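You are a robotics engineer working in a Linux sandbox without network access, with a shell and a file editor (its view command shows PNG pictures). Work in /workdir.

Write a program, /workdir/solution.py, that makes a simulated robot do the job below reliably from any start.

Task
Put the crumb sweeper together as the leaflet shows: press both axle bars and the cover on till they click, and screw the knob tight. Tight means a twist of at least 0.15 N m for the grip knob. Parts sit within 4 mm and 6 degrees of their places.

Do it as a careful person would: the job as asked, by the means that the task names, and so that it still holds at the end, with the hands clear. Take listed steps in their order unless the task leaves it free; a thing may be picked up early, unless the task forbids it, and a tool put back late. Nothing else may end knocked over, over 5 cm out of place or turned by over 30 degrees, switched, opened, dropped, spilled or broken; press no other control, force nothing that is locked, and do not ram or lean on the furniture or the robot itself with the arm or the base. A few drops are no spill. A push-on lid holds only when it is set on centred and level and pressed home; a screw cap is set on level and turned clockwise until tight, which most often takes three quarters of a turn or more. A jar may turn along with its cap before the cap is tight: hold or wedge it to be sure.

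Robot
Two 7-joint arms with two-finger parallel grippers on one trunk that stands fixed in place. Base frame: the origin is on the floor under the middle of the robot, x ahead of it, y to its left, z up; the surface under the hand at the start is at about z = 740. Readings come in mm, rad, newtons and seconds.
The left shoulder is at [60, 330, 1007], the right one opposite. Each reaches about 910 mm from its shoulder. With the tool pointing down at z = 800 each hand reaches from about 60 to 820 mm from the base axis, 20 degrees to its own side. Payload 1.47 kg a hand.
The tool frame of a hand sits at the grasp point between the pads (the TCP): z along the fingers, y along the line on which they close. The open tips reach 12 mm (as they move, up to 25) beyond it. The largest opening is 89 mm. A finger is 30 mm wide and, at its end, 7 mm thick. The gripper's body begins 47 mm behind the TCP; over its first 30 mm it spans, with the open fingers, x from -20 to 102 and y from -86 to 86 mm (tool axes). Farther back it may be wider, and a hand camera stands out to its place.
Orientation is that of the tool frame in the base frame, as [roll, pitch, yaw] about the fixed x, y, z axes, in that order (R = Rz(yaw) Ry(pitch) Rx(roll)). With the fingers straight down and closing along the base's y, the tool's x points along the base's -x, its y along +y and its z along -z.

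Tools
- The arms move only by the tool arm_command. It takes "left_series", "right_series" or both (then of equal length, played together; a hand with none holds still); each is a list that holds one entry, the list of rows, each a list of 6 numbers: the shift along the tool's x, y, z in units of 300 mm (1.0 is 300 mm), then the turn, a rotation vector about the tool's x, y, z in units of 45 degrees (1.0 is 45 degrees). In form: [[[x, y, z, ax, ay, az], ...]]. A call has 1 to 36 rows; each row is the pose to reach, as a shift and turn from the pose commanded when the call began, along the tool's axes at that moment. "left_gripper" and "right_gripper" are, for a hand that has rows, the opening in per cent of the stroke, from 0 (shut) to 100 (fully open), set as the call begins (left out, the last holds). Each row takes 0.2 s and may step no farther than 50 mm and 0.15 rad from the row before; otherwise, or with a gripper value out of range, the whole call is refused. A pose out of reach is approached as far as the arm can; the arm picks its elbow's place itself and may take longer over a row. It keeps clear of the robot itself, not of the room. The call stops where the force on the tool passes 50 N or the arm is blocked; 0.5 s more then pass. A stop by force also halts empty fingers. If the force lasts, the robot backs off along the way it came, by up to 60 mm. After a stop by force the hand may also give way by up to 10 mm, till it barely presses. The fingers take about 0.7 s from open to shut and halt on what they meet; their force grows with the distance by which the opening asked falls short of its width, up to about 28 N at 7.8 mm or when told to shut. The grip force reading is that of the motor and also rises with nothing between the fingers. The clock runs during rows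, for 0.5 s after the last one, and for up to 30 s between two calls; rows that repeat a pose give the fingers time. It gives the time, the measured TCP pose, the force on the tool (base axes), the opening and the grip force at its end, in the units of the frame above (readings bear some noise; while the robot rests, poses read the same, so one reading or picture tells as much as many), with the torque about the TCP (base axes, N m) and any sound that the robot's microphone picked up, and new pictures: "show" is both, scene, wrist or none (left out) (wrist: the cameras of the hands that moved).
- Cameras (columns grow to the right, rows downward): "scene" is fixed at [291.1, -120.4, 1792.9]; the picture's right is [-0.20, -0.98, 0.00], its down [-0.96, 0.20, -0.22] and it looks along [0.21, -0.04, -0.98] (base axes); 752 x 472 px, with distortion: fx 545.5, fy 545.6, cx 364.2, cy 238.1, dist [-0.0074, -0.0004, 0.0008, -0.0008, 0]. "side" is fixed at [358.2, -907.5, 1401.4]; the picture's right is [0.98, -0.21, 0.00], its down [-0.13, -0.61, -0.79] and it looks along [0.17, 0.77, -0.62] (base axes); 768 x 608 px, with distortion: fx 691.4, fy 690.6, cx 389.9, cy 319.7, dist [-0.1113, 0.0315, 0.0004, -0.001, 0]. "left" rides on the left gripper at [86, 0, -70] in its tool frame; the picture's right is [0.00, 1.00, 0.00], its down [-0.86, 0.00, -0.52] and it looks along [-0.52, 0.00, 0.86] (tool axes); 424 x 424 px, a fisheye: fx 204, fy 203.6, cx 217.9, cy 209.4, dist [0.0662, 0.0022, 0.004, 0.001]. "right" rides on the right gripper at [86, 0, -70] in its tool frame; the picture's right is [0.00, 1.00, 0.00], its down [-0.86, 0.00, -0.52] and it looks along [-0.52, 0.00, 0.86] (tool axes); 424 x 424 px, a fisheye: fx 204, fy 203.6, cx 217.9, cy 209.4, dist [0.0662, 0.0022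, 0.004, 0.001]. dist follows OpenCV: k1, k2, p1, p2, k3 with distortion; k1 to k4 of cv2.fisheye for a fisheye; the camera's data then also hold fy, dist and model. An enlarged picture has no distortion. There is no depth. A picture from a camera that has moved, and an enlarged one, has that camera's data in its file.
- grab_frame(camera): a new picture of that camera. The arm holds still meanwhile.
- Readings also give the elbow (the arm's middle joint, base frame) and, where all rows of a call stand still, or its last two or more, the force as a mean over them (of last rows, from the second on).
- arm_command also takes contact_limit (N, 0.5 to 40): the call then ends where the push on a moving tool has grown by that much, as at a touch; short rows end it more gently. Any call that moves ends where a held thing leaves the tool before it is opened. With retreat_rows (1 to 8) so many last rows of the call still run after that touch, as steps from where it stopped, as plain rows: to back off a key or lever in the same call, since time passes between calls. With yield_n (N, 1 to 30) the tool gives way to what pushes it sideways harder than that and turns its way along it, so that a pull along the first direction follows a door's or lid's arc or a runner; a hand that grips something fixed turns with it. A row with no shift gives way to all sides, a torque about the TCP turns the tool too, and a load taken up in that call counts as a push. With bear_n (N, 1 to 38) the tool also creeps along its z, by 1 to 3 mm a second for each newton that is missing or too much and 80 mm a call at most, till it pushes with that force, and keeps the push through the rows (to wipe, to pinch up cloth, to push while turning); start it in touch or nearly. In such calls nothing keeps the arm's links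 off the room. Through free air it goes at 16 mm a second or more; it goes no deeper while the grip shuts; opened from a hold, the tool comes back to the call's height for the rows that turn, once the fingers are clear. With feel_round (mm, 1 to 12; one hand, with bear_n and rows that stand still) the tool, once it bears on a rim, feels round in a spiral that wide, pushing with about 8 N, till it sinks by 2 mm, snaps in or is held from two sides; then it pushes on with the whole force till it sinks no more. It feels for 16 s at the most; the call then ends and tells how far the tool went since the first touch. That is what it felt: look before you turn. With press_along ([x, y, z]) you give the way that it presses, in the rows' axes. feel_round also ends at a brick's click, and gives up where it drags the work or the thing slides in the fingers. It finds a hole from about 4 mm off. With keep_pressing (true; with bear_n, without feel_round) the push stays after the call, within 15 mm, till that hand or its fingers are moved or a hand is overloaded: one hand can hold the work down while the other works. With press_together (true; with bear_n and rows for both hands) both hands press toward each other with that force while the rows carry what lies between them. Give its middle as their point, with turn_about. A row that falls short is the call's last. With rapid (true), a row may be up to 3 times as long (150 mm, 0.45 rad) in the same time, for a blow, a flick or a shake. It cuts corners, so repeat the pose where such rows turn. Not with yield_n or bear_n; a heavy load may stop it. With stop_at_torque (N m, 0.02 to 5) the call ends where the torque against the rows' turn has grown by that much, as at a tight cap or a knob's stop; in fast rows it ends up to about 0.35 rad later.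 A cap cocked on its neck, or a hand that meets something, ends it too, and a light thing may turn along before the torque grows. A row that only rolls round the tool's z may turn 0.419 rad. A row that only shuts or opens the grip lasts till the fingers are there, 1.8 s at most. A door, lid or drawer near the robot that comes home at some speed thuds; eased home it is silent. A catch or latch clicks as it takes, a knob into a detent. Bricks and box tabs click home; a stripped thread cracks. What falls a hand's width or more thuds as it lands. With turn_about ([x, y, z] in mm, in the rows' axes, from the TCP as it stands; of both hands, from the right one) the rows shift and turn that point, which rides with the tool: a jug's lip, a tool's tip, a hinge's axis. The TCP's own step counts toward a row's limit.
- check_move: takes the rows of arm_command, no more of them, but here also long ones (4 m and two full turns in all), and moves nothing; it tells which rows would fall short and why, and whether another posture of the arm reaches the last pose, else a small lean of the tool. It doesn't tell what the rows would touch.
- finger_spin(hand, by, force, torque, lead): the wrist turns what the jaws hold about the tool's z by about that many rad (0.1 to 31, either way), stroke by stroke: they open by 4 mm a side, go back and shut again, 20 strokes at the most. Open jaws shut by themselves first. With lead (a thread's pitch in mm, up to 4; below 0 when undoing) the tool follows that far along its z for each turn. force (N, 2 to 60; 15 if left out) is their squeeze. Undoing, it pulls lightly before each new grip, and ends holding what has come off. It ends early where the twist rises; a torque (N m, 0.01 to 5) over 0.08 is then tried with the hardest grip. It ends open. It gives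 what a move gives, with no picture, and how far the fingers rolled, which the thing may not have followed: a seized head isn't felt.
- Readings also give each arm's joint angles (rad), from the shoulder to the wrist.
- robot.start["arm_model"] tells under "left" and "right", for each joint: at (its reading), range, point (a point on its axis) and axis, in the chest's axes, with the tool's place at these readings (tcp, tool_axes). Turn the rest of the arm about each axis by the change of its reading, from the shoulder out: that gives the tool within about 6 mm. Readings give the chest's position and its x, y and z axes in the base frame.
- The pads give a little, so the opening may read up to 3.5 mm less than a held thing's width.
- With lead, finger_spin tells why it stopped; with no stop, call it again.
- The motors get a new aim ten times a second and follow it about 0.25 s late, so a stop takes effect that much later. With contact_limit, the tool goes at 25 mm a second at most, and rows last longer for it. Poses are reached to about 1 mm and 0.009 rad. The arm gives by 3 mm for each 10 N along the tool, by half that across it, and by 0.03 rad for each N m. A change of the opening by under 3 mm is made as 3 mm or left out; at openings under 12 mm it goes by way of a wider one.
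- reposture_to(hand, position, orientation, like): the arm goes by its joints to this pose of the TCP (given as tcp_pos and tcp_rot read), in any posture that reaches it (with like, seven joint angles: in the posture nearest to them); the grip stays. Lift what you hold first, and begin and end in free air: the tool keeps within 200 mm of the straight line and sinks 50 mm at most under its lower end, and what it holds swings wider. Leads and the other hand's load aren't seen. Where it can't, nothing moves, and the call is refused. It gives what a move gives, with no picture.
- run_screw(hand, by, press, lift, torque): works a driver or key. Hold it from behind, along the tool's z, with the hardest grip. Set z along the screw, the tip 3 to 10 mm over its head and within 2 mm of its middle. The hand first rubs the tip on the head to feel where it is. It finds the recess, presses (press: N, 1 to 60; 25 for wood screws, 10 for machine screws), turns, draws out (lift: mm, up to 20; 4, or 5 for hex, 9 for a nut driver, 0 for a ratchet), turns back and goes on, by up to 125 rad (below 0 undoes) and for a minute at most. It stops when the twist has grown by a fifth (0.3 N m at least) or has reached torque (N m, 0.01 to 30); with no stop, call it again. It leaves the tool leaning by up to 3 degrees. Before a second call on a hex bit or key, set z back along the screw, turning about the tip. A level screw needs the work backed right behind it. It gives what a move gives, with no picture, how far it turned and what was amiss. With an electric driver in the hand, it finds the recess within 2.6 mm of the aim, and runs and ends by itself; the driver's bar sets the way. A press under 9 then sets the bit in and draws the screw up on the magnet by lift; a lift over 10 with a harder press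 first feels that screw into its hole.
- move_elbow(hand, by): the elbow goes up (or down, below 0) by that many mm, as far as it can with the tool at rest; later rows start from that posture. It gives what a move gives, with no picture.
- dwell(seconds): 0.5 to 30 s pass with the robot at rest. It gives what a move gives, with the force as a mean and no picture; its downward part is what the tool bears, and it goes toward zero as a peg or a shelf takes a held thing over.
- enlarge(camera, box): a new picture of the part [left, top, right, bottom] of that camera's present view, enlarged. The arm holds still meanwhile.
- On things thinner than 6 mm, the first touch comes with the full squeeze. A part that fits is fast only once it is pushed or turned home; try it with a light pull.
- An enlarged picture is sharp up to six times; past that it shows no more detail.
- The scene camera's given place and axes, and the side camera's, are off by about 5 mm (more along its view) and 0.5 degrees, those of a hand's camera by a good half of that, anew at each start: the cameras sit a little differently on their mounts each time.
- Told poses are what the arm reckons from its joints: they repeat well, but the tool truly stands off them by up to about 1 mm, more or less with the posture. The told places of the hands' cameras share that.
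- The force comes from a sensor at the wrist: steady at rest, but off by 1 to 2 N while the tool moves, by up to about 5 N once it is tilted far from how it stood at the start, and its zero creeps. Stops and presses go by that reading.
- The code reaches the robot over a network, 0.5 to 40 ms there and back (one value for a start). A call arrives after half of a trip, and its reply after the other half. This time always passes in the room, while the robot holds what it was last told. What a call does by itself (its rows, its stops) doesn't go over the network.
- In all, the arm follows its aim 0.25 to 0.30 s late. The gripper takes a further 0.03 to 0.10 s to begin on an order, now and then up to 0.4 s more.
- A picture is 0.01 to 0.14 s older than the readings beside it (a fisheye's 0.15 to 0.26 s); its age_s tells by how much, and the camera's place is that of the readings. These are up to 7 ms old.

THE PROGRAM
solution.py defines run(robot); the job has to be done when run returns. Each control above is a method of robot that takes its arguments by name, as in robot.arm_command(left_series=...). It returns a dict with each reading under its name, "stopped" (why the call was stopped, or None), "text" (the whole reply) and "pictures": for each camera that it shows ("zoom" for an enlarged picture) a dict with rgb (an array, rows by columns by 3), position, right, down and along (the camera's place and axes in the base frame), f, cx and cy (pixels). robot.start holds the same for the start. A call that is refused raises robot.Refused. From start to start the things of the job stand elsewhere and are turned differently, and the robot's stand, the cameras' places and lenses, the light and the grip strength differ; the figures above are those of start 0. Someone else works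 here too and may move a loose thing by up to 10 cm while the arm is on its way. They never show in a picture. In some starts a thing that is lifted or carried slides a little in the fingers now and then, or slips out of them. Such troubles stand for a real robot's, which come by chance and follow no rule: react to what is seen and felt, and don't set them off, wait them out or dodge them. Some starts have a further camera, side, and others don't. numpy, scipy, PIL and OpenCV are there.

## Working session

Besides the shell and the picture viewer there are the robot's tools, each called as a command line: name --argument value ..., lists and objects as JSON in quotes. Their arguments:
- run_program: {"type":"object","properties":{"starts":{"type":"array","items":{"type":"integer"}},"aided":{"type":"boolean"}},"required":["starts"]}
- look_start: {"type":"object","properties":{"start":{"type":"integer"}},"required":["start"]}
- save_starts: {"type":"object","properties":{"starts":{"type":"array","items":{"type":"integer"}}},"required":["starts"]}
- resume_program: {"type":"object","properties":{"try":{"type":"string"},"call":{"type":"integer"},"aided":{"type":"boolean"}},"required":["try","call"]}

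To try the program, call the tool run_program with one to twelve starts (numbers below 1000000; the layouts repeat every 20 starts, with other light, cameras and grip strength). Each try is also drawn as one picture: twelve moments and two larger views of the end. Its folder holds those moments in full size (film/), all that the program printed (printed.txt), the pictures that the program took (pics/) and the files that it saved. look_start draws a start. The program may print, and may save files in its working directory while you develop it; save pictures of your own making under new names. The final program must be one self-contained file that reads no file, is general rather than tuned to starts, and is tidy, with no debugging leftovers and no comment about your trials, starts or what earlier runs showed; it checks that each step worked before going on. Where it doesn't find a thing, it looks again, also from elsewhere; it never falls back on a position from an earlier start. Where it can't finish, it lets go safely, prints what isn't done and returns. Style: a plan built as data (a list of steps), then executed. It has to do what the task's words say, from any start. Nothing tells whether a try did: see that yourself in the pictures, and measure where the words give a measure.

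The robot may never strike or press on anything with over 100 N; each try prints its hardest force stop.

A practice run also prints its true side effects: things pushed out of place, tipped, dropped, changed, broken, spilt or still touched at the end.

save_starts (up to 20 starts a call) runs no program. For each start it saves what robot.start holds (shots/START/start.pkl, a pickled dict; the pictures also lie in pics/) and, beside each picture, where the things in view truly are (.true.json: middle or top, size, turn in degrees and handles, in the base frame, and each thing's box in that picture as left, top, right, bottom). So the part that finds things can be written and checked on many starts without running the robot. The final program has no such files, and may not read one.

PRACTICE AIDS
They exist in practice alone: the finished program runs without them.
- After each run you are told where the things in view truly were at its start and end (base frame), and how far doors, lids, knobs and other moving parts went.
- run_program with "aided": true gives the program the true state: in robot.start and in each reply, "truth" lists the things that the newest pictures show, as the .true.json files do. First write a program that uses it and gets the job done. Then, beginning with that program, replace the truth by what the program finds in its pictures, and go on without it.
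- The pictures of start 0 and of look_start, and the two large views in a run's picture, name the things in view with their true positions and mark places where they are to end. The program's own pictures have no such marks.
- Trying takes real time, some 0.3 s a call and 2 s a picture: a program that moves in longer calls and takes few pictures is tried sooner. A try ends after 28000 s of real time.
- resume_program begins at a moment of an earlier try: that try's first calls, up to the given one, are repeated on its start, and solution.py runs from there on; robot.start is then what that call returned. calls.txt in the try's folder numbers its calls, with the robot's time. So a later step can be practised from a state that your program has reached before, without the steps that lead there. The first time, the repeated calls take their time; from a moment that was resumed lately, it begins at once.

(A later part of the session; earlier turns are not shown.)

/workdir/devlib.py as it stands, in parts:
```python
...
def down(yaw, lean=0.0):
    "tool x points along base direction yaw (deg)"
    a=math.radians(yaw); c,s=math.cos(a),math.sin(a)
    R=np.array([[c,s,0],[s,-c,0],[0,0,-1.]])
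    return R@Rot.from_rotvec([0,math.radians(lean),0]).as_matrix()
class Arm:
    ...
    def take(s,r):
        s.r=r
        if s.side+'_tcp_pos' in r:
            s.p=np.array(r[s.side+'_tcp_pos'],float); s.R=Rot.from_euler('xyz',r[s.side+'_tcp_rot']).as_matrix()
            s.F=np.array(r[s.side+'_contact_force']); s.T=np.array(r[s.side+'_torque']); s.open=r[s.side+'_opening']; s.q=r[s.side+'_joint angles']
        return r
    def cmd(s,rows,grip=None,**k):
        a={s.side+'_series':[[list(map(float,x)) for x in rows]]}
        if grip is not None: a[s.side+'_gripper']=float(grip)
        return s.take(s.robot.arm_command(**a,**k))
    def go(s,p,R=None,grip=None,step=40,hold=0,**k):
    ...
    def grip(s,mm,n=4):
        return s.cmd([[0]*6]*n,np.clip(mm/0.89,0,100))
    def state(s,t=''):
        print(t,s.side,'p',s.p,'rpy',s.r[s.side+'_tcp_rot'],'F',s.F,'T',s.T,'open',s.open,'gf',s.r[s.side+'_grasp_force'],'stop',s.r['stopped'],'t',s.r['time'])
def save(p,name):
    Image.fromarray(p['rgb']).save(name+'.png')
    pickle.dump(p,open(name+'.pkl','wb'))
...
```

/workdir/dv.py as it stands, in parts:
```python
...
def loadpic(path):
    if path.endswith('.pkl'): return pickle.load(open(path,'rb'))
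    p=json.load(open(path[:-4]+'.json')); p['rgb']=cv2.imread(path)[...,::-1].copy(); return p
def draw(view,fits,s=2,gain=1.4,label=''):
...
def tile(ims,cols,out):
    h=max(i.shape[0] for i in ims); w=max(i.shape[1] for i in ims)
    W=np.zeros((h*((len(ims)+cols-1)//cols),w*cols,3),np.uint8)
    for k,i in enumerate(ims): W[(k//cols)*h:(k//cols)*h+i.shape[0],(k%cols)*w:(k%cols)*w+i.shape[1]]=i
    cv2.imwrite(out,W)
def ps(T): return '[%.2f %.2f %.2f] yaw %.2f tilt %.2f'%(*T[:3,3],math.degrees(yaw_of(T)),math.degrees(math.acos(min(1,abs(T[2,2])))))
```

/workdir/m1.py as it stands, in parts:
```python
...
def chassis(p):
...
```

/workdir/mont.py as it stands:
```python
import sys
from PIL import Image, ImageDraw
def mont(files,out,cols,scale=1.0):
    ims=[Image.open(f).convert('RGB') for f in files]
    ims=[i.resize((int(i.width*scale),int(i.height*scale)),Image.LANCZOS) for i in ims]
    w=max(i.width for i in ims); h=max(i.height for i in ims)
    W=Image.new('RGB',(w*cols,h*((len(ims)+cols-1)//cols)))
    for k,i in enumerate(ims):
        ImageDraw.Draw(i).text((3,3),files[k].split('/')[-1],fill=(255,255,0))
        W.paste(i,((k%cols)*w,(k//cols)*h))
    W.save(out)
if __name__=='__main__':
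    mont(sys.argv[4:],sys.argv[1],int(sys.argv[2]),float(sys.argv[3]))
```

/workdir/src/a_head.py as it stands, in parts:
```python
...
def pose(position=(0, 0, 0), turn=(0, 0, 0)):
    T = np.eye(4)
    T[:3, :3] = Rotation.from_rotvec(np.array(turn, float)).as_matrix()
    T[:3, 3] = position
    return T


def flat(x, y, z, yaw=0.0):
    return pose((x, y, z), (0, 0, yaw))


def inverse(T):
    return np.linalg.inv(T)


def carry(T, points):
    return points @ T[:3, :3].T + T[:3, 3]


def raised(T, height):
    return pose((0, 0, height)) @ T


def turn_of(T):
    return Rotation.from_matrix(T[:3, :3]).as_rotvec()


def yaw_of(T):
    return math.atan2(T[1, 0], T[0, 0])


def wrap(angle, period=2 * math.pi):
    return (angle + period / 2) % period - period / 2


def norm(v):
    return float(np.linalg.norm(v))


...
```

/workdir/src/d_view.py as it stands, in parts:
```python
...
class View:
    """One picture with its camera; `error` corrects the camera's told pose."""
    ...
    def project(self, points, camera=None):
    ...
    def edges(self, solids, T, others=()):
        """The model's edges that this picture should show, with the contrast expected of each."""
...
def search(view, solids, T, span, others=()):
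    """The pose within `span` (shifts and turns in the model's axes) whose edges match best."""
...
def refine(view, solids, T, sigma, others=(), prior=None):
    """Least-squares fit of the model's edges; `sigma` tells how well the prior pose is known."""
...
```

View /workdir/v/a.png

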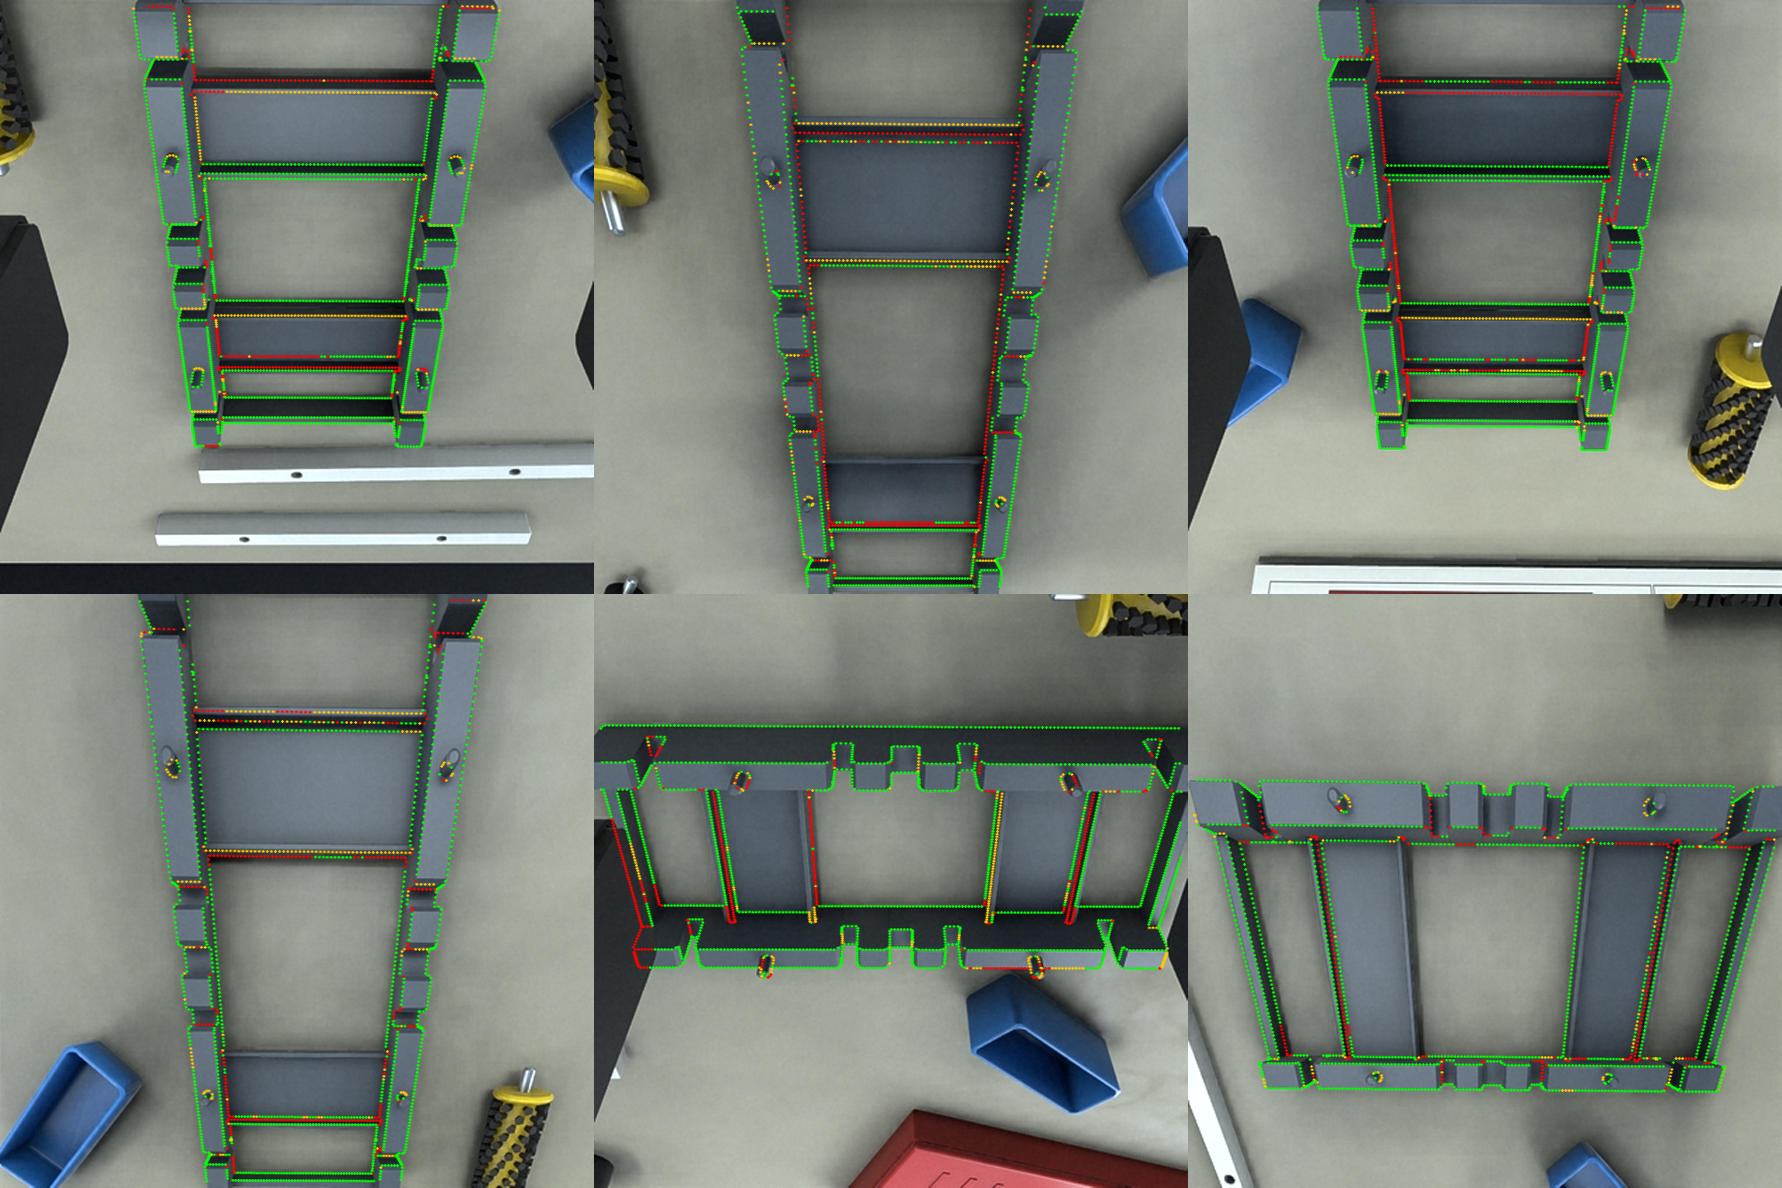

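```bash
cd /workdir; cat > pfit.py <<'E'
from scipy.optimize import least_squares
def bind(S,pts):
    C=np.vstack([s.corners for s in S]); off=np.cumsum([0]+[len(s.corners) for s in S])
    E=np.vstack([s.edges[:,:2]+o for s,o in zip(S,off)])
    a,b=C[E[:,0]],C[E[:,1]]; d=b-a; L2=(d*d).sum(1)+1e-12
    I=[];Tt=[]
    for p in pts:
        t=np.clip(((p-a)*d).sum(1)/L2,0,1); k=np.linalg.norm(a+t[:,None]*d-p,axis=1).argmin(); I.append(E[k]); Tt.append(t[k])
    return np.array(I),np.array(Tt)[:,None]
def pfit(build,P,free,views,Ts,sigma,iters=6,psig=1.0,others=None):
    P=dict(P); P0=dict(P); priors=list(Ts); Ts=list(Ts); sigma=np.maximum(sigma,1e-5)
    for it in range(iters):
        S=build(P)
        fits=[refine(v,S,T,sigma,prior=pr,others=(others[i] if others else ())) for i,(v,T,pr) in enumerate(zip(views,Ts,priors))]
        Ts=[f.pose for f in fits]; B=[bind(S,f.points) for f in fits]
        def res(x):
            Q=dict(P); Q.update({k:P[k]+d for k,d in zip(free,x)})
            C=np.vstack([s.corners for s in build(Q)]); out=[[(Q[k]-P0[k])/psig for k in free]]
            for i,(v,f,(I,t)) in enumerate(zip(views,fits,B)):
                d=x[len(free)+6*i:][:6]; T=f.pose@pose(d[:3],d[3:]/100)
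                pts=C[I[:,0]]*(1-t)+C[I[:,1]]*t
                out.append(((v.project(carry(T,pts))-f.targets)*f.across).sum(1)*np.sqrt(f.weights+1e-9))
                o=inverse(priors[i])@T; out.append(np.r_[o[:3,3],turn_of(o)]/sigma)
            return np.concatenate(out)
        n=len(free)+6*len(views); x=np.zeros(n); r=res(x)
        J=np.stack([(res(np.eye(n)[k]*1e-3)-r)/1e-3 for k in range(n)],1)
        x=-np.linalg.lstsq(J,r,rcond=None)[0]
        P.update({k:P[k]+d for k,d in zip(free,x)})
        Ts=[f.pose@pose(x[len(free)+6*i:][:3],x[len(free)+6*i+3:][:3]/100) for i,f in enumerate(fits)]
    sd=np.sqrt(np.diag(np.linalg.inv(J.T@J)))*0.5
    print('  '.join('%s=%.2f(%.2f)'%(k,P[k],s) for k,s in zip(free,sd)))
    for f in fits: print('   ',ps(f.pose),round(f.support,2),f.count)
    return P,fits
E
cat > m2.py <<'E'
__name__='x'; exec(open('m1.py').read()); exec(open('pfit.py').read())
views=[View(loadpic(n)) for n in sorted(glob.glob('runs/005_start7/ch_*.pkl'))]
P.update(r0=31,r1=33,r2=61,r3=63,rz0=0.5,rz1=8,fz=2.5)
Ts=[search(v,chassis(P),flat(510,27,746,0),[8,8,0,0,0,0.0]) for v in views]
P,fits=pfit(chassis,P,[k for k in P if k not in('Wo',)],views,Ts,np.array([5,5,5,.02,.02,.05]),iters=8)
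tile([draw(v,[f],1.4) for v,f in zip(views,fits)],3,'v/a.png')
E
python3 m2.py
```

```text
L=95.09(0.03)  Wi=35.99(0.01)  H=19.94(0.03)  ch=2.08(0.03)  xa=77.20(0.02)  xr=19.04(0.02)  wa=2.82(0.01)  wc=4.37(0.02)  za=6.78(0.06)  zr=9.95(0.06)  zc=10.95(0.06)  pr=2.03(0.02)  ph=25.47(0.07)  px=49.07(0.03)  e0=92.40(0.04)  e1=96.26(0.04)  ez0=-0.30(0.07)  ez1=8.44(0.06)  r0=31.62(0.03)  r1=34.75(0.03)  r2=62.32(0.03)  r3=63.60(0.02)  rz0=-1.25(0.07)  rz1=8.01(0.05)  fz=3.02(0.05)
    [514.98 23.00 746.83] yaw -0.41 tilt 0.12 0.75 1826
    [515.44 22.70 746.65] yaw -0.42 tilt 0.18 0.61 1418
    [503.62 29.25 746.24] yaw -0.41 tilt 0.12 0.66 1857
    [503.27 29.28 746.83] yaw -0.43 tilt 0.27 0.74 1425
    [512.76 32.01 746.87] yaw -0.39 tilt 0.15 0.74 2066
    [512.59 32.09 746.71] yaw -0.38 tilt 0.29 0.72 1813
```

View /workdir/v/a.png

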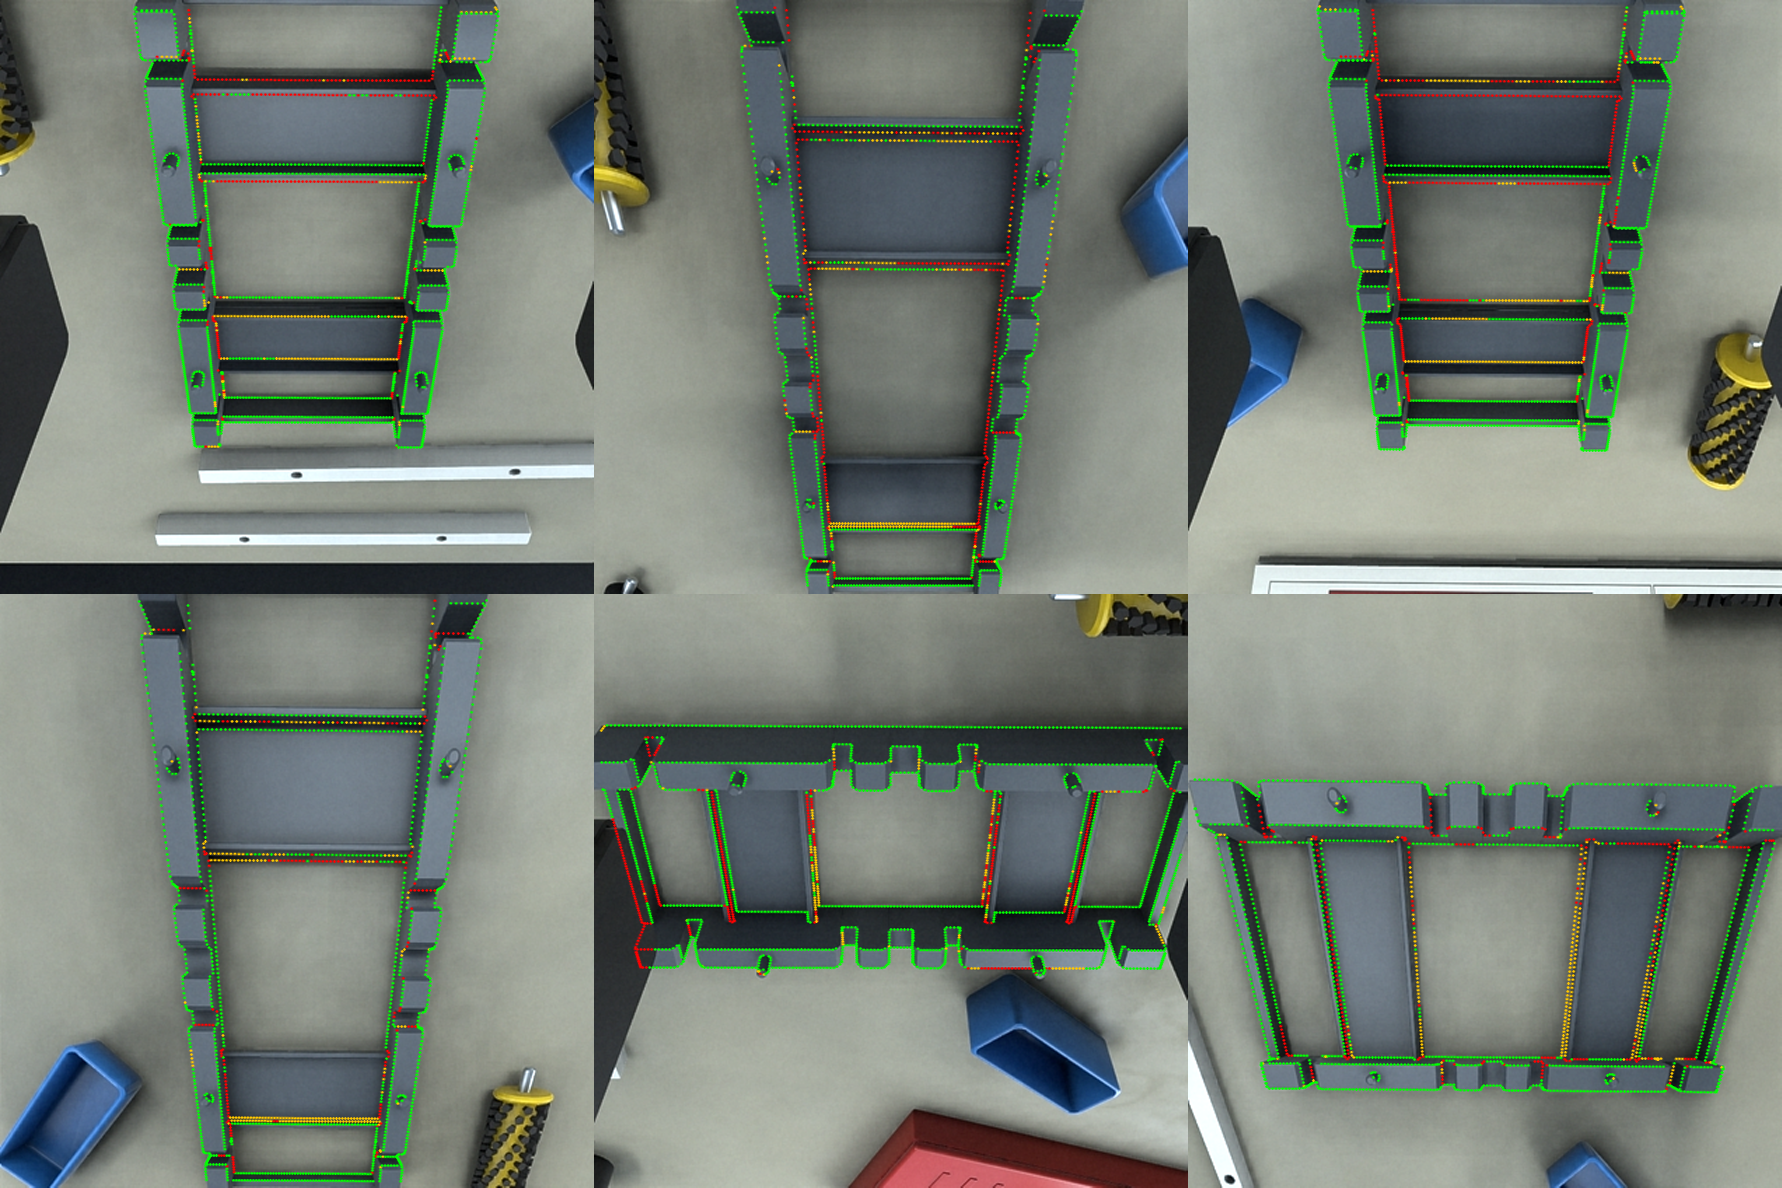

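```bash
cd /workdir; cat > e1.py <<'E'
def run(robot):
    L,Rr=Arm(robot,'left'),Arm(robot,'right')
    r=robot.check_move(right_series=[[[-1,0,0.5,0,0,0],[-1.5,0,0.5,0,0,0],[0,0,0,0,0,2.0]]]); print({k:v for k,v in r.items()})
    r=robot.check_move(right_series=[[[-0.2,0,0.5,0,0,0]]]); print({k:v for k,v in r.items()})
    Rr.go([470,-130,850],down(150)); Rr.state('a')
    for i in range(3):
        Rr.take(robot.dwell(seconds=0.5)); Rr.state('dwell')
    for d in ([0.3,0,0],[0.3,0,0],[-0.3,0,0],[0,0.5,0],[0,-0.5,0],[1,0,0],[-1,0,0],[0,0,20],[0,0,-20],[0,0,20]):
        p,R=Rr.p,Rr.R; Rr.cmd([np.r_[np.array(d)/300,0,0,0]]); print(d,np.round(R.T@(Rr.p-p),2),np.round(Rot.from_matrix(R.T@Rr.R).as_rotvec(),4))
    Rr.go([470,-130,800],down(150))
    for o in (89,70,50,40,30,24,16,10,0):
        Rr.go([470,-130,775],down(150)); Rr.grip(o); o1=Rr.open
        r=Rr.go([470,-130,745],down(150),step=1.5,contact_limit=2); Rr.state(f'touch {o} {o1}')
        if o==89: print(r['text']); print([k for k in r])
        Rr.take(robot.dwell(seconds=0.5)); Rr.state('   ')
    Rr.go([470,-130,900],down(150))
    # fingers seen by own camera
    for o in (89,40,24,10,0):
        Rr.grip(o); c=robot.grab_frame(camera='right')['pictures']['right']; c['tcp']=Rr.p; c['R']=Rr.R; c['open']=Rr.open; save(c,f'own{o}')
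E
cat devlib.py e1.py > solution.py
```

```text
(no output)
```

run_program --starts '[7]'

```text
start 7: the program ran to its end; ended at 78 s after 64 calls; force stops 0; side effects: none; picture: runs/006_start7/film.png
truly, at the start (base frame, mm): sweeper chassis middle [510.0, 27.0, 754.0], turned 180.0 degrees; wheel axle middle [386.0, 189.0, 749.0], turned -126.0 degrees; brush roller middle [593.0, 123.0, 752.0], turned -90.0 degrees; crumb pan middle [690.0, 283.0, 752.0], turned -25.0 degrees; wheel axle middle [581.0, 251.0, 749.0], turned -52.0 degrees; brush roller middle [439.0, 368.0, 752.0], turned -141.0 degrees; crumb pan middle [571.0, -81.0, 752.0], turned 45.0 degrees; brush comb middle [566.0, 378.0, 751.0], turned 53.0 degrees; axle bar middle [377.0, -17.0, 745.0], turned -89.0 degrees; axle bar middle [319.0, 10.0, 745.0], turned -90.0 degrees; sweeper cover middle [589.0, -239.0, 762.0], turned 157.0 degrees; grip knob middle [340.0, -212.0, 757.0], turned 92.0 degrees
truly, at the end (base frame, mm): sweeper chassis middle [510.0, 27.0, 754.0], turned 180.0 degrees; wheel axle middle [386.0, 189.0, 749.0], turned -126.0 degrees; brush roller middle [593.0, 123.0, 752.0], turned -90.0 degrees; crumb pan middle [690.0, 283.0, 752.0], turned -25.0 degrees; wheel axle middle [581.0, 251.0, 749.0], turned -52.0 degrees; brush roller middle [439.0, 368.0, 752.0], turned -141.0 degrees; crumb pan middle [571.0, -81.0, 752.0], turned 45.0 degrees; brush comb middle [566.0, 378.0, 751.0], turned 53.0 degrees; axle bar middle [377.0, -17.0, 745.0], turned -89.0 degrees; axle bar middle [319.0, 10.0, 745.0], turned -90.0 degrees; sweeper cover middle [589.0, -239.0, 762.0], turned 157.0 degrees; grip knob middle [340.0, -212.0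, 757.0], turned 92.0 degrees; leaflet middle [835.0, 109.0, 873.0], turned -91.0 degrees
0.  ] open 40.0 gf 0.0 stop stopped in row 9 (right hand): the force on the tool changed by as much as was asked; the commanded pose now lies on the row's line, as far along as the tool got t 38.1
    right p [ 469.9 -130.7  764.1] rpy [3.136, 0.005, 2.616] F [0.5 0.2 0. ] T [-0.01  0.08  0.  ] open 40.0 gf 0.0 stop None t 39.2
touch 30 30.0 right p [ 470.3 -129.2  765. ] rpy [-3.138, -0.002, 2.621] F [-0.1 -0.2  0. ] T [-0.01 -0.01  0.  ] open 30.0 gf 0.1 stop stopped in row 9 (right hand): the force on the tool changed by as much as was asked; the commanded pose now lies on the row's line, as far along as the tool got t 43.9
    right p [ 470.1 -130.   765.1] rpy [-3.138, -0.002, 2.621] F [ 0.2  0.3 -0.6] T [-0.04  0.03  0.  ] open 30.0 gf 0.1 stop None t 44.9
touch 24 24.0 right p [ 470.2 -130.1  765.1] rpy [-3.14, 0.0, 2.618] F [ 0.2  0.2 -0.3] T [-0.03  0.02  0.01] open 24.0 gf 0.0 stop stopped in row 9 (right hand): the force on the tool changed by as much as was asked; the commanded pose now lies on the row's line, as far along as the tool got t 49.4
    right p [ 470.2 -130.1  765.1] rpy [-3.14, 0.0, 2.618] F [ 0.   0.1 -0.4] T [-0.03 -0.01  0.  ] open 24.0 gf 0.0 stop None t 50.4
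touch 16 15.9 right p [ 470.1 -129.7  765.3] rpy [-3.14, 0.0, 2.618] F [ 0.6  0.4 -0.2] T [-0.05  0.09  0.01] open 15.9 gf 0.0 stop stopped in row 8 (right hand): the force on the tool changed by as much as was asked; the commanded pose now lies on the row's line, as far along as the tool got t 54.9
    right p [ 470.1 -129.6  765.3] rpy [-3.14, 0.0, 2.618] F [ 0.8  0.4 -0.3] T [-0.06  0.11  0.01] open 15.9 gf 0.1 stop None t 56.0
touch 10 10.0 right p [ 469.9 -130.   765.1] rpy [-3.14, 0.0, 2.62] F [0.1 0.5 0.1] T [-0.05  0.03  0.01] open 10.0 gf 0.0 stop stopped in row 9 (right hand): the force on the tool changed by as much as was asked; the commanded pose now lies on the row's line, as far along as the tool got t 60.6
    right p [ 469.9 -130.2  765.1] rpy [-3.14, 0.0, 2.618] F [ 0.3  0.4 -0.1] T [-0.03  0.04  0.  ] open 10.0 gf 0.1 stop None t 61.6
touch 0 0.0 right p [ 470.8 -129.7  764.3] rpy [-3.141, 0.0, 2.618] F [0.5 0.1 0. ] T [-0.01  0.06  0.01] open 0.0 gf 22.9 stop stopped in row 9 (right hand): the force on the tool changed by as much as was asked; the commanded pose now lies on the row's line, as far along as the tool got t 66.3
    right p [ 470.7 -129.7  764.3] rpy [-3.141, 0.0, 2.618] F [0.3 0.  0. ] T [0.   0.04 0.01] open 0.0 gf 22.7 stop None t 67.4
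```

```bash
cd /workdir; R=runs/006_start7; cut -c1-420 $R/printed.txt | head -64; head -20 $R/calls.txt | cut -c1-200;  python3 mont.py v/a.png 3 1.4 $R/own*.png
```

```text
{'stopped': None, 'text': 'right hand would fall short: row 2, 3 (row 2: the arm is stretched; short by 135.0 mm and 0.0 rad; another posture of the arm reaches the last pose)', 'right hand would fall short': 'row 2, 3 (row 2: the arm is stretched; short by 135.0 mm and 0.0 rad; another posture of the arm reaches the last pose)', 'pictures': {}}
{'stopped': None, 'text': 'every row is in reach', 'every row is in reach': '', 'pictures': {}}
a right p [ 470.2 -130.5  850.8] rpy [-3.134, 0.0, 2.615] F [0.4 0.2 0.4] T [-0.03  0.05  0.01] open 88.8 gf 0.2 stop None t 1.9
dwell right p [ 470.  -130.2  849.6] rpy [-3.138, 0.002, 2.618] F [-0.1  0.   0.2] T [ 0.01 -0.01  0.01] open 88.8 gf 0.1 stop None t 2.9
dwell right p [ 470.1 -130.2  849.6] rpy [-3.138, 0.002, 2.618] F [-0.1 -0.1  0.1] T [ 0.02 -0.02  0.01] open 88.8 gf 0.0 stop None t 3.9
dwell right p [ 470.1 -130.2  849.6] rpy [-3.138, 0.002, 2.618] F [ 0.1 -0.1  0. ] T [0.02 0.02 0.01] open 88.8 gf 0.0 stop None t 5.0
[0.3, 0, 0] [0. 0. 0.] [0. 0. 0.]
[0.3, 0, 0] [ 0.95 -0.55 -0.2 ] [0. 0. 0.]
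[-0.3, 0, 0] [0. 0. 0.] [0. 0. 0.]
[0, 0.5, 0] [-0.59  1.38  0.1 ] [0.    0.    0.002]
[0, -0.5, 0] [ 0.5  -1.33  0.1 ] [-0.    -0.    -0.002]
[1, 0, 0] [ 0.54  0.73 -0.2 ] [0. 0. 0.]
[-1, 0, 0] [-0.5  -0.87  0.  ] [0.    0.    0.002]
[0, 0, 20] [-1.12  0.86 19.9 ] [-0.     0.002 -0.002]
[0, 0, -20] [  0.44  -0.9  -19.7 ] [ 0.    -0.002  0.002]
[0, 0, 20] [ 0.17  0.69 19.7 ] [0. 0. 0.]
touch 89 88.8 right p [ 470.6 -129.8  752.4] rpy [-3.141, 0.002, 2.616] F [0.3 0.  0.2] T [-0.01  0.04  0.01] open 88.8 gf 0.4 stop stopped in row 18 (right hand): the force on the tool changed by as much as was asked; the commanded pose now lies on the row's line, as far along as the tool got t 20.0
time: 20.0
left_tcp_pos: [448.0, 296.9, 1034.0]
left_tcp_rot: [-3.14, 0.002, -3.141]
left_contact_force: [0.2, 0.1, 0.1]
left_torque: [0.0, 0.03, 0.01]
left_opening: 88.8
left_grasp_force: 0.0
left_joint angles: [1.243, -0.572, -0.918, 2.135, -0.452, 1.398, -2.649]
left_elbow: [57.1, 468.1, 1271.0]
right_tcp_pos: [470.6, -129.8, 752.4]
right_tcp_rot: [-3.141, 0.002, 2.616]
right_contact_force: [0.3, 0.0, 0.2]
right_torque: [-0.01, 0.04, 0.01]
right_opening: 88.8
right_grasp_force: 0.4
right_joint angles: [1.244, 0.497, -0.763, 2.262, 0.623, 0.599, -2.606]
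right_elbow: [150.0, -177.9, 1246.1]
right joints allow a turn about the tool's z of: [5.934, -1.571]
chest position: [0.1, 0.1, 1007.0]
chest axes: [[1.0, 0.0, 0.0], [0.0, 1.0, 0.0], [0.0, 0.0, 1.0]]
stopped in row 18 (right hand): the force on the tool changed by as much as was asked; the commanded pose now lies on the row's line, as far along as the tool got
['stopped', 'text', 'time', 'left_tcp_pos', 'left_tcp_rot', 'left_contact_force', 'left_torque', 'left_opening', 'left_grasp_force', 'left_joint angles', 'left_elbow', 'right_tcp_pos', 'right_tcp_rot', 'right_contact_force', 'right_torque', 'right_opening', 'right_grasp_force', 'right_joint angles', 'right_elbow', "right joints allow a turn about the tool's z of", 'chest position', 'chest axes', 'stopped in row 18 (r
    right p [ 470.6 -129.8  752.4] rpy [-3.141, 0.002, 2.616] F [0.2 0.  0.1] T [0.01 0.02 0.  ] open 88.8 gf 0.2 stop None t 21.0
touch 70 69.9 right p [ 470.1 -130.   758.7] rpy [-3.141, -0.002, 2.625] F [ 0.4  0.2 -0.1] T [-0.02  0.04  0.01] open 69.9 gf 0.0 stop stopped in row 13 (right hand): the force on the tool changed by as much as was asked; the commanded pose now lies on the row's line, as far along as the tool got t 26.5
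    right p [ 470.1 -130.   758.7] rpy [-3.141, -0.002, 2.623] F [0.2 0.1 0. ] T [0.   0.04 0.  ] open 69.9 gf 0.0 stop None t 27.5
touch 50 50.0 right p [ 470.1 -129.4  762.7] rpy [3.141, -0.002, 2.615] F [ 0.5 -0.1  0.1] T [0.   0.06 0.  ] open 50.0 gf 0.1 stop stopped in row 10 (right hand): the force on the tool changed by as much as was asked; the commanded pose now lies on the row's line, as far along as the tool got t 32.4
    right p [ 470.1 -129.4  762.8] rpy [3.141, -0.002, 2.615] F [ 0.6 -0.2  0. ] T [0.   0.08 0.  ] open 50.0 gf 0.1 stop None t 33.5
touch 40 40.0 right p [ 470.  -130.5  764.1] rpy [3.138, 0.005, 2.616] F [0.5 0.2 0. ] T [0.   0.07 0.  ] open 40.0 gf 0.0 stop stopped in row 9 (right hand): the force on the tool changed by as much as was asked; the commanded pose now lies on the row's line, as far along as the tool got t 38.1
    right p [ 469.9 -130.7  764.1] rpy [3.136, 0.005, 2.616] F [0.5 0.2 0. ] T [-0.01  0.08  0.  ] open 40.0 gf 0.0 stop None t 39.2
touch 30 30.0 right p [ 470.3 -129.2  765. ] rpy [-3.138, -0.002, 2.621] F [-0.1 -0.2  0. ] T [-0.01 -0.01  0.  ] open 30.0 gf 0.1 stop stopped in row 9 (right hand): the force on the tool changed by as much as was asked; the commanded pose now lies on the row's line, as far along as the tool got t 43.9
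    right p [ 470.1 -130.   765.1] rpy [-3.138, -0.002, 2.621] F [ 0.2  0.3 -0.6] T [-0.04  0.03  0.  ] open 30.0 gf 0.1 stop None t 44.9
touch 24 24.0 right p [ 470.2 -130.1  765.1] rpy [-3.14, 0.0, 2.618] F [ 0.2  0.2 -0.3] T [-0.03  0.02  0.01] open 24.0 gf 0.0 stop stopped in row 9 (right hand): the force on the tool changed by as much as was asked; the commanded pose now lies on the row's line, as far along as the tool got t 49.4
    right p [ 470.2 -130.1  765.1] rpy [-3.14, 0.0, 2.618] F [ 0.   0.1 -0.4] T [-0.03 -0.01  0.  ] open 24.0 gf 0.0 stop None t 50.4
touch 16 15.9 right p [ 470.1 -129.7  765.3] rpy [-3.14, 0.0, 2.618] F [ 0.6  0.4 -0.2] T [-0.05  0.09  0.01] open 15.9 gf 0.0 stop stopped in row 8 (right hand): the force on the tool changed by as much as was asked; the commanded pose now lies on the row's line, as far along as the tool got t 54.9
    right p [ 470.1 -129.6  765.3] rpy [-3.14, 0.0, 2.618] F [ 0.8  0.4 -0.3] T [-0.06  0.11  0.01] open 15.9 gf 0.1 stop None t 56.0
touch 10 10.0 right p [ 469.9 -130.   765.1] rpy [-3.14, 0.0, 2.62] F [0.1 0.5 0.1] T [-0.05  0.03  0.01] open 10.0 gf 0.0 stop stopped in row 9 (right hand): the force on the tool changed by as much as was asked; the commanded pose now lies on the row's line, as far along as the tool got t 60.6
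    right p [ 469.9 -130.2  765.1] rpy [-3.14, 0.0, 2.618] F [ 0.3  0.4 -0.1] T [-0.03  0.04  0.  ] open 10.0 gf 0.1 stop None t 61.6
touch 0 0.0 right p [ 470.8 -129.7  764.3] rpy [-3.141, 0.0, 2.618] F [0.5 0.1 0. ] T [-0.01  0.06  0.01] open 0.0 gf 22.9 stop stopped in row 9 (right hand): the force on the tool changed by as much as was asked; the commanded pose now lies on the row's line, as far along as the tool got t 66.3
    right p [ 470.7 -129.7  764.3] rpy [-3.141, 0.0, 2.618] F [0.3 0.  0. ] T [0.   0.04 0.01] open 0.0 gf 22.7 stop None t 67.4
1 0.1 s check_move
2 0.1 s check_move
3 1.9 s arm_command
4 2.9 s dwell
5 3.9 s dwell
6 5.0 s dwell
7 5.7 s arm_command
8 6.5 s arm_command
9 7.2 s arm_command
10 8.0 s arm_command
11 8.8 s arm_command
12 9.5 s arm_command
13 10.3 s arm_command
14 11.1 s arm_command
15 11.8 s arm_command
16 12.8 s arm_command
17 13.7 s arm_command
18 14.4 s arm_command
19 15.8 s arm_command
20 20.0 s arm_command
```

View /workdir/v/a.png

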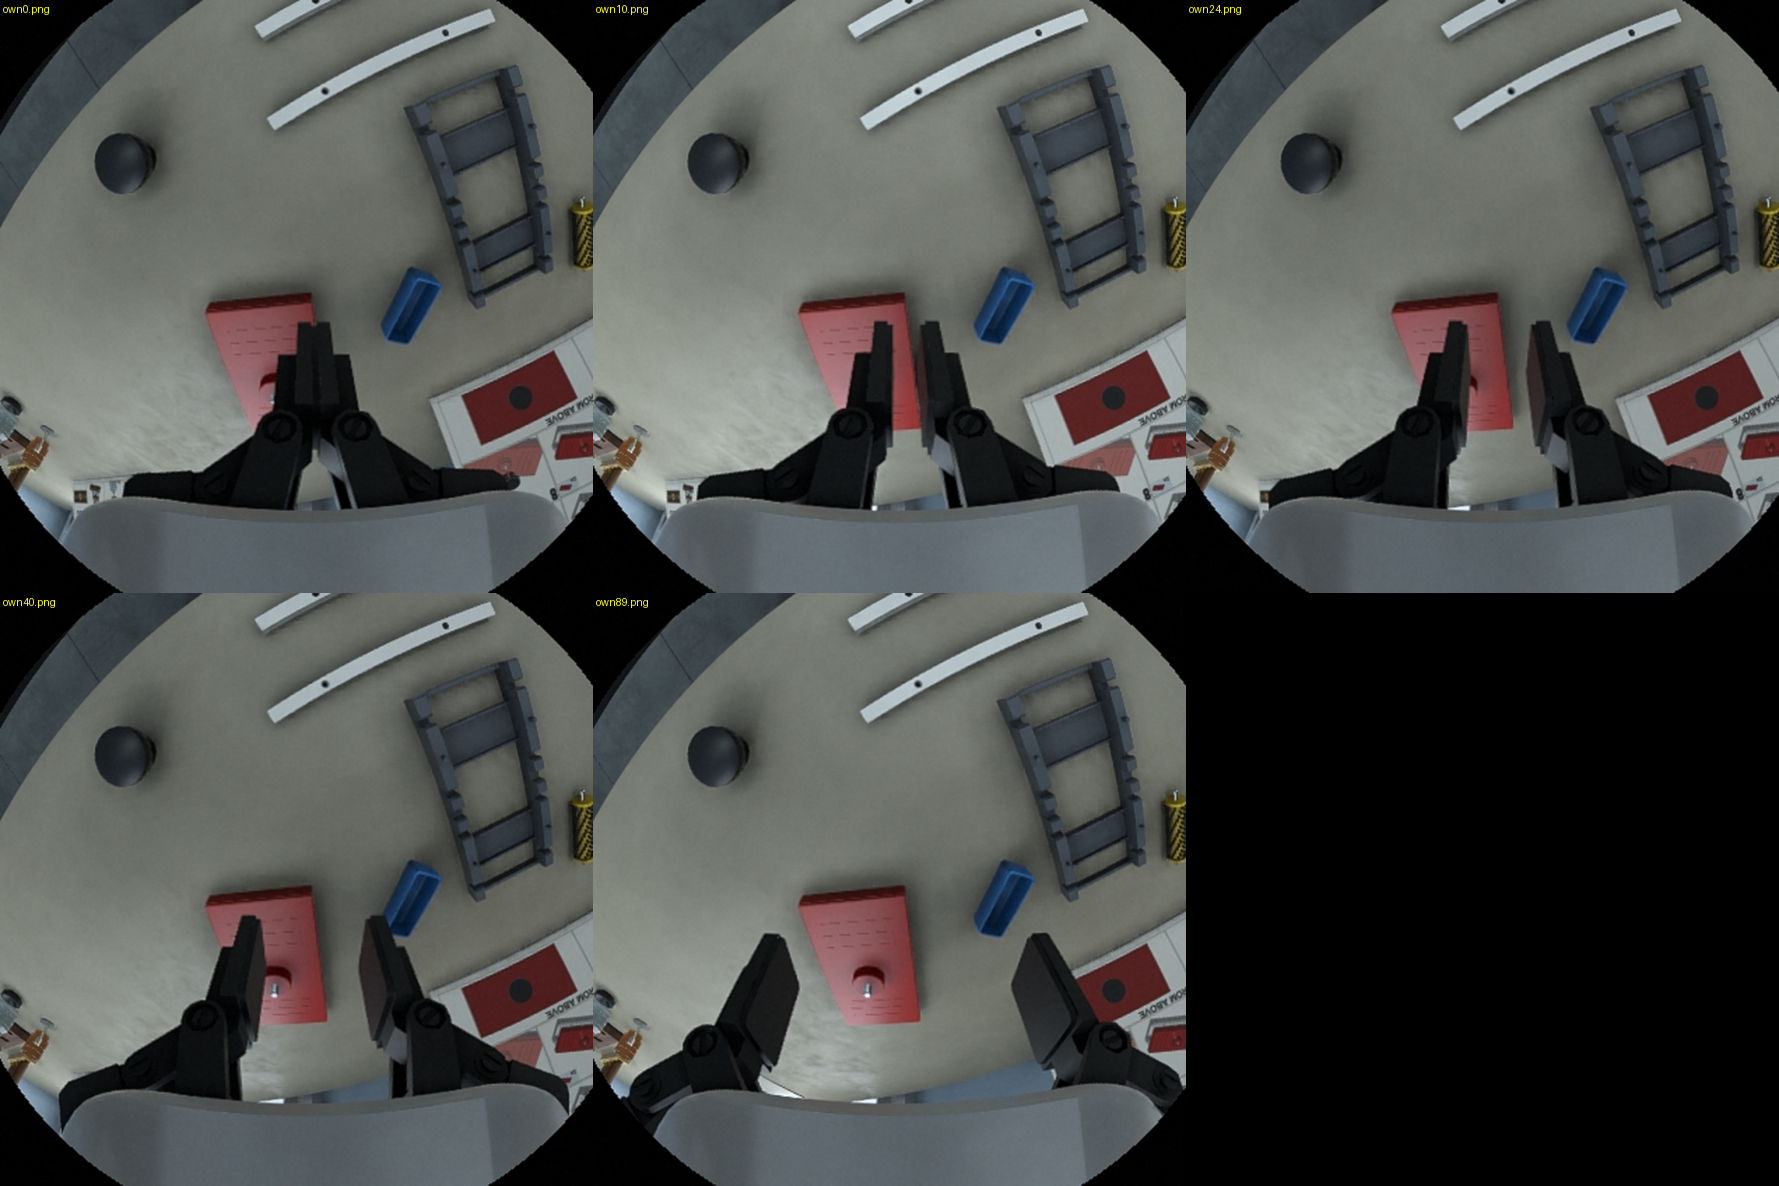

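```bash
cd /workdir; cat > src/f_hand.py <<'E'

# ---------------------------------------------------------------- one arm and its hand

STROKE = 89.0
SHOULDERS = {"left": np.array([60.0, 330.0, 1007.0]), "right": np.array([60.0, -330.0, 1007.0])}
CAMERA_MOUNT = np.array([[0, -0.856, -0.517, 86], [1, 0, 0, 0], [0, -0.517, 0.856, -70], [0, 0, 0, 1]])
FINGERS_DOWN = pose(turn=(math.pi, 0, 0))


def tip_reach(opening):
    """How far the finger tips stand beyond the TCP."""
    return float(np.interp(opening, [0, 16, 30, 40, 50, 70, 80, 89], [25, 25.2, 24.9, 24, 22.7, 18.7, 15.6, 12.3]))


def between(A, B, step=45.0, turn=0.14):
    """Evenly spaced poses on the straight way from A to B, B included."""
    shift, spin = B[:3, 3] - A[:3, 3], turn_of(inverse(A) @ B)
    n = max(1, math.ceil(norm(shift) / step), math.ceil(norm(spin) / turn))
    return [pose(shift * i / n) @ A @ pose(turn=spin * i / n) for i in range(1, n + 1)]


def bearing(side, T):
    offset = T[:3, 3] - 247 * T[:3, 2] - SHOULDERS[side]
    return math.atan2(offset[1], offset[0])


def wrist_turn(side, T):
    """The hand's turn from pointing its camera away from the shoulder; it cannot pass half a turn."""
    return wrap(yaw_of(T) - bearing(side, T))


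def spare_reach(side, T):
    """How much farther the arm could stretch at this pose."""
    offset = T[:3, 3] - 247 * T[:3, 2] - SHOULDERS[side]
    along = offset @ T[:3, 2]
    return 649 - math.hypot(along, norm(offset - along * T[:3, 2]) - 76)


class Hand:
    def __init__(self, robot, side):
        self.robot, self.side = robot, side
        self.camera_error = np.eye(4)
        self.read(robot.start)
        self.aim = self.pose

    def read(self, reply):
        self.pose = np.eye(4)
        self.pose[:3, :3] = Rotation.from_euler("xyz", reply[self.side + "_tcp_rot"]).as_matrix()
        self.pose[:3, 3] = reply[self.side + "_tcp_pos"]
        self.force = np.array(reply[self.side + "_contact_force"], float)
        self.torque = np.array(reply[self.side + "_torque"], float)
        self.opening = reply[self.side + "_opening"]
        self.joints = np.array(reply[self.side + "_joint angles"], float)
        self.reply = reply
        return reply

    def call(self, name, **arguments):
        """Use one of the controls that move the arm by themselves."""
        reply = self.read(getattr(self.robot, name)(hand=self.side, **arguments))
        self.aim = self.pose
        return reply

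    def play(self, poses, opening=None, **options):
        """Go through these poses; returns why the arm stopped early, or None."""
        for first in range(0, len(poses), 36):
            batch = poses[first:first + 36]
            steps = [inverse(self.aim) @ T for T in batch]
            rows = [[*map(float, T[:3, 3] / 300), *map(float, turn_of(T) / (math.pi / 4))] for T in steps]
            arguments = {self.side + "_series": [rows], **options}
            if opening is not None:
                arguments[self.side + "_gripper"] = float(np.clip(100 * opening / STROKE, 0, 100))
            stopped = self.read(self.robot.arm_command(**arguments))["stopped"]
            off = inverse(batch[-1]) @ self.pose
            if stopped or "bear_n" in options or norm(off[:3, 3]) > 4 or norm(turn_of(off)) > 0.04:
                self.aim = self.pose
            else:
                self.aim = batch[-1] @ pose(0.2 * off[:3, 3], 0.2 * turn_of(off))
            if stopped:
                return stopped
        return None

    def go(self, T, opening=None, step=45.0, rest=2, **options):
        return self.play(between(self.aim, T, step) + [T] * rest, opening, **options)

    def grip(self, opening):
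        self.play([self.aim] * 2, opening)

    def route(self, T, height):
        """Up to `height`, across with the wrist turning the way that it can, and down to T."""
        A, B = (raised(U, max(0, height - U[2, 3])) for U in (self.aim, T))
        actual = self.joints[6] * (1 if self.side == "left" else -1)
        spin = wrist_turn(self.side, B) + bearing(self.side, B) - bearing(self.side, A)
        spin -= actual + wrap(wrist_turn(self.side, A) - actual)
        level = pose(turn=(0, 0, -spin)) @ B
        level[:3, 3] = B[:3, 3]
        n = max(len(between(A, level)), math.ceil((abs(spin) + norm(turn_of(inverse(A) @ level))) / 0.14))
        across = []
        for i in range(1, n + 1):
            U = pose(turn=(0, 0, spin * i / n)) @ A @ pose(turn=turn_of(inverse(A) @ level) * i / n)
            U[:3, 3] = A[:3, 3] + (B[:3, 3] - A[:3, 3]) * i / n
            across.append(U)
        return between(self.aim, A) + across + between(B, T) + [T] * 2

    def travel(self, T, height, opening=None):
        return self.play(self.route(T, height), opening)

    def picture(self, box=None):
        if box is None:
            return self.robot.grab_frame(camera=self.side)["pictures"][self.side]
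        return self.robot.enlarge(camera=self.side, box=box)["pictures"]["zoom"]

E
cat > mk.sh <<'E'
#!/bin/bash
# development build: library parts + experiment
cat src/[a-f]_*.py dx.py "$@" > solution.py
E
chmod +x mk.sh
cat > dx.py <<'E'
import pickle
np.set_printoptions(precision=2,suppress=True,linewidth=170)
def ps(T): return '[%.2f %.2f %.2f] yaw %.2f tilt %.2f'%(*T[:3,3],math.degrees(yaw_of(T)),math.degrees(math.acos(min(1,abs(T[2,2])))))
def tool(x,y,z,yawdeg,lean=0): return flat(x,y,z,math.radians(yawdeg))@FINGERS_DOWN@pose(turn=(0,math.radians(lean),0))
def keep(h,name,box=None,**extra):
    p=dict(h.picture(box)); p.update(tcp=h.pose,open=h.opening,q=h.joints,side=h.side,box=box,**extra); pickle.dump(p,open(name+'.pkl','wb')); return p
def truth(robot,name): return [t for t in robot.start['truth'] if t['name']==name]
def st(h,t=''):
    extra=[k for k in h.reply if not k.startswith(('left','right','chest')) and k not in('stopped','text','time','pictures')]
    print(t,h.side,ps(h.pose),'F',h.force,'T',h.torque,'open',h.opening,'gf',h.reply[h.side+'_grasp_force'],'q',h.joints,'t',h.reply['time'],[(k[:150],h.reply[k]) for k in extra])
E
cat > e1.py <<'E'
def run(robot):
    H={s:Hand(robot,s) for s in ('left','right')}
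    c=truth(robot,'sweeper chassis')[0]['centre']
    park={'left':tool(380,520,1000,60),'right':tool(380,-520,1000,-60)}
    for s in H: H[s].travel(park[s],1000); st(H[s],'park')
    for s,h in H.items():
        b=math.degrees(bearing(s,tool(*c,0)))
        for k,rel in enumerate((-135,-45,45,135)):
            a=math.radians(b+rel)
            T=tool(c[0]-20*math.cos(a),c[1]-20*math.sin(a),860,b+rel)
            h.travel(T,860); st(h,f'{rel}'); keep(h,f'{s}_cal{k}')
            if k==1:
                for j,d in enumerate([(0.4,0,0),(0.8,0,0),(0.8,0.5,0),(0,0.5,0.3)]):
                    h.go(T@pose(d)); keep(h,f'{s}_jit{j}')
        h.call('move_elbow',by=300); st(h,'elbow')
        h.travel(park[s],1000); h.go(raised(park[s],-180))
        for o in (89,50,20,0):
            h.grip(o); h.grip(o); keep(h,f'{s}_fing{o}')
            if o in(89,20): keep(h,f'{s}_fingz{o}',[100,200,330,340] if o>50 else [160,210,280,330])
        h.go(park[s])
E
./mk.sh e1.py
```

```text
(no output)
```

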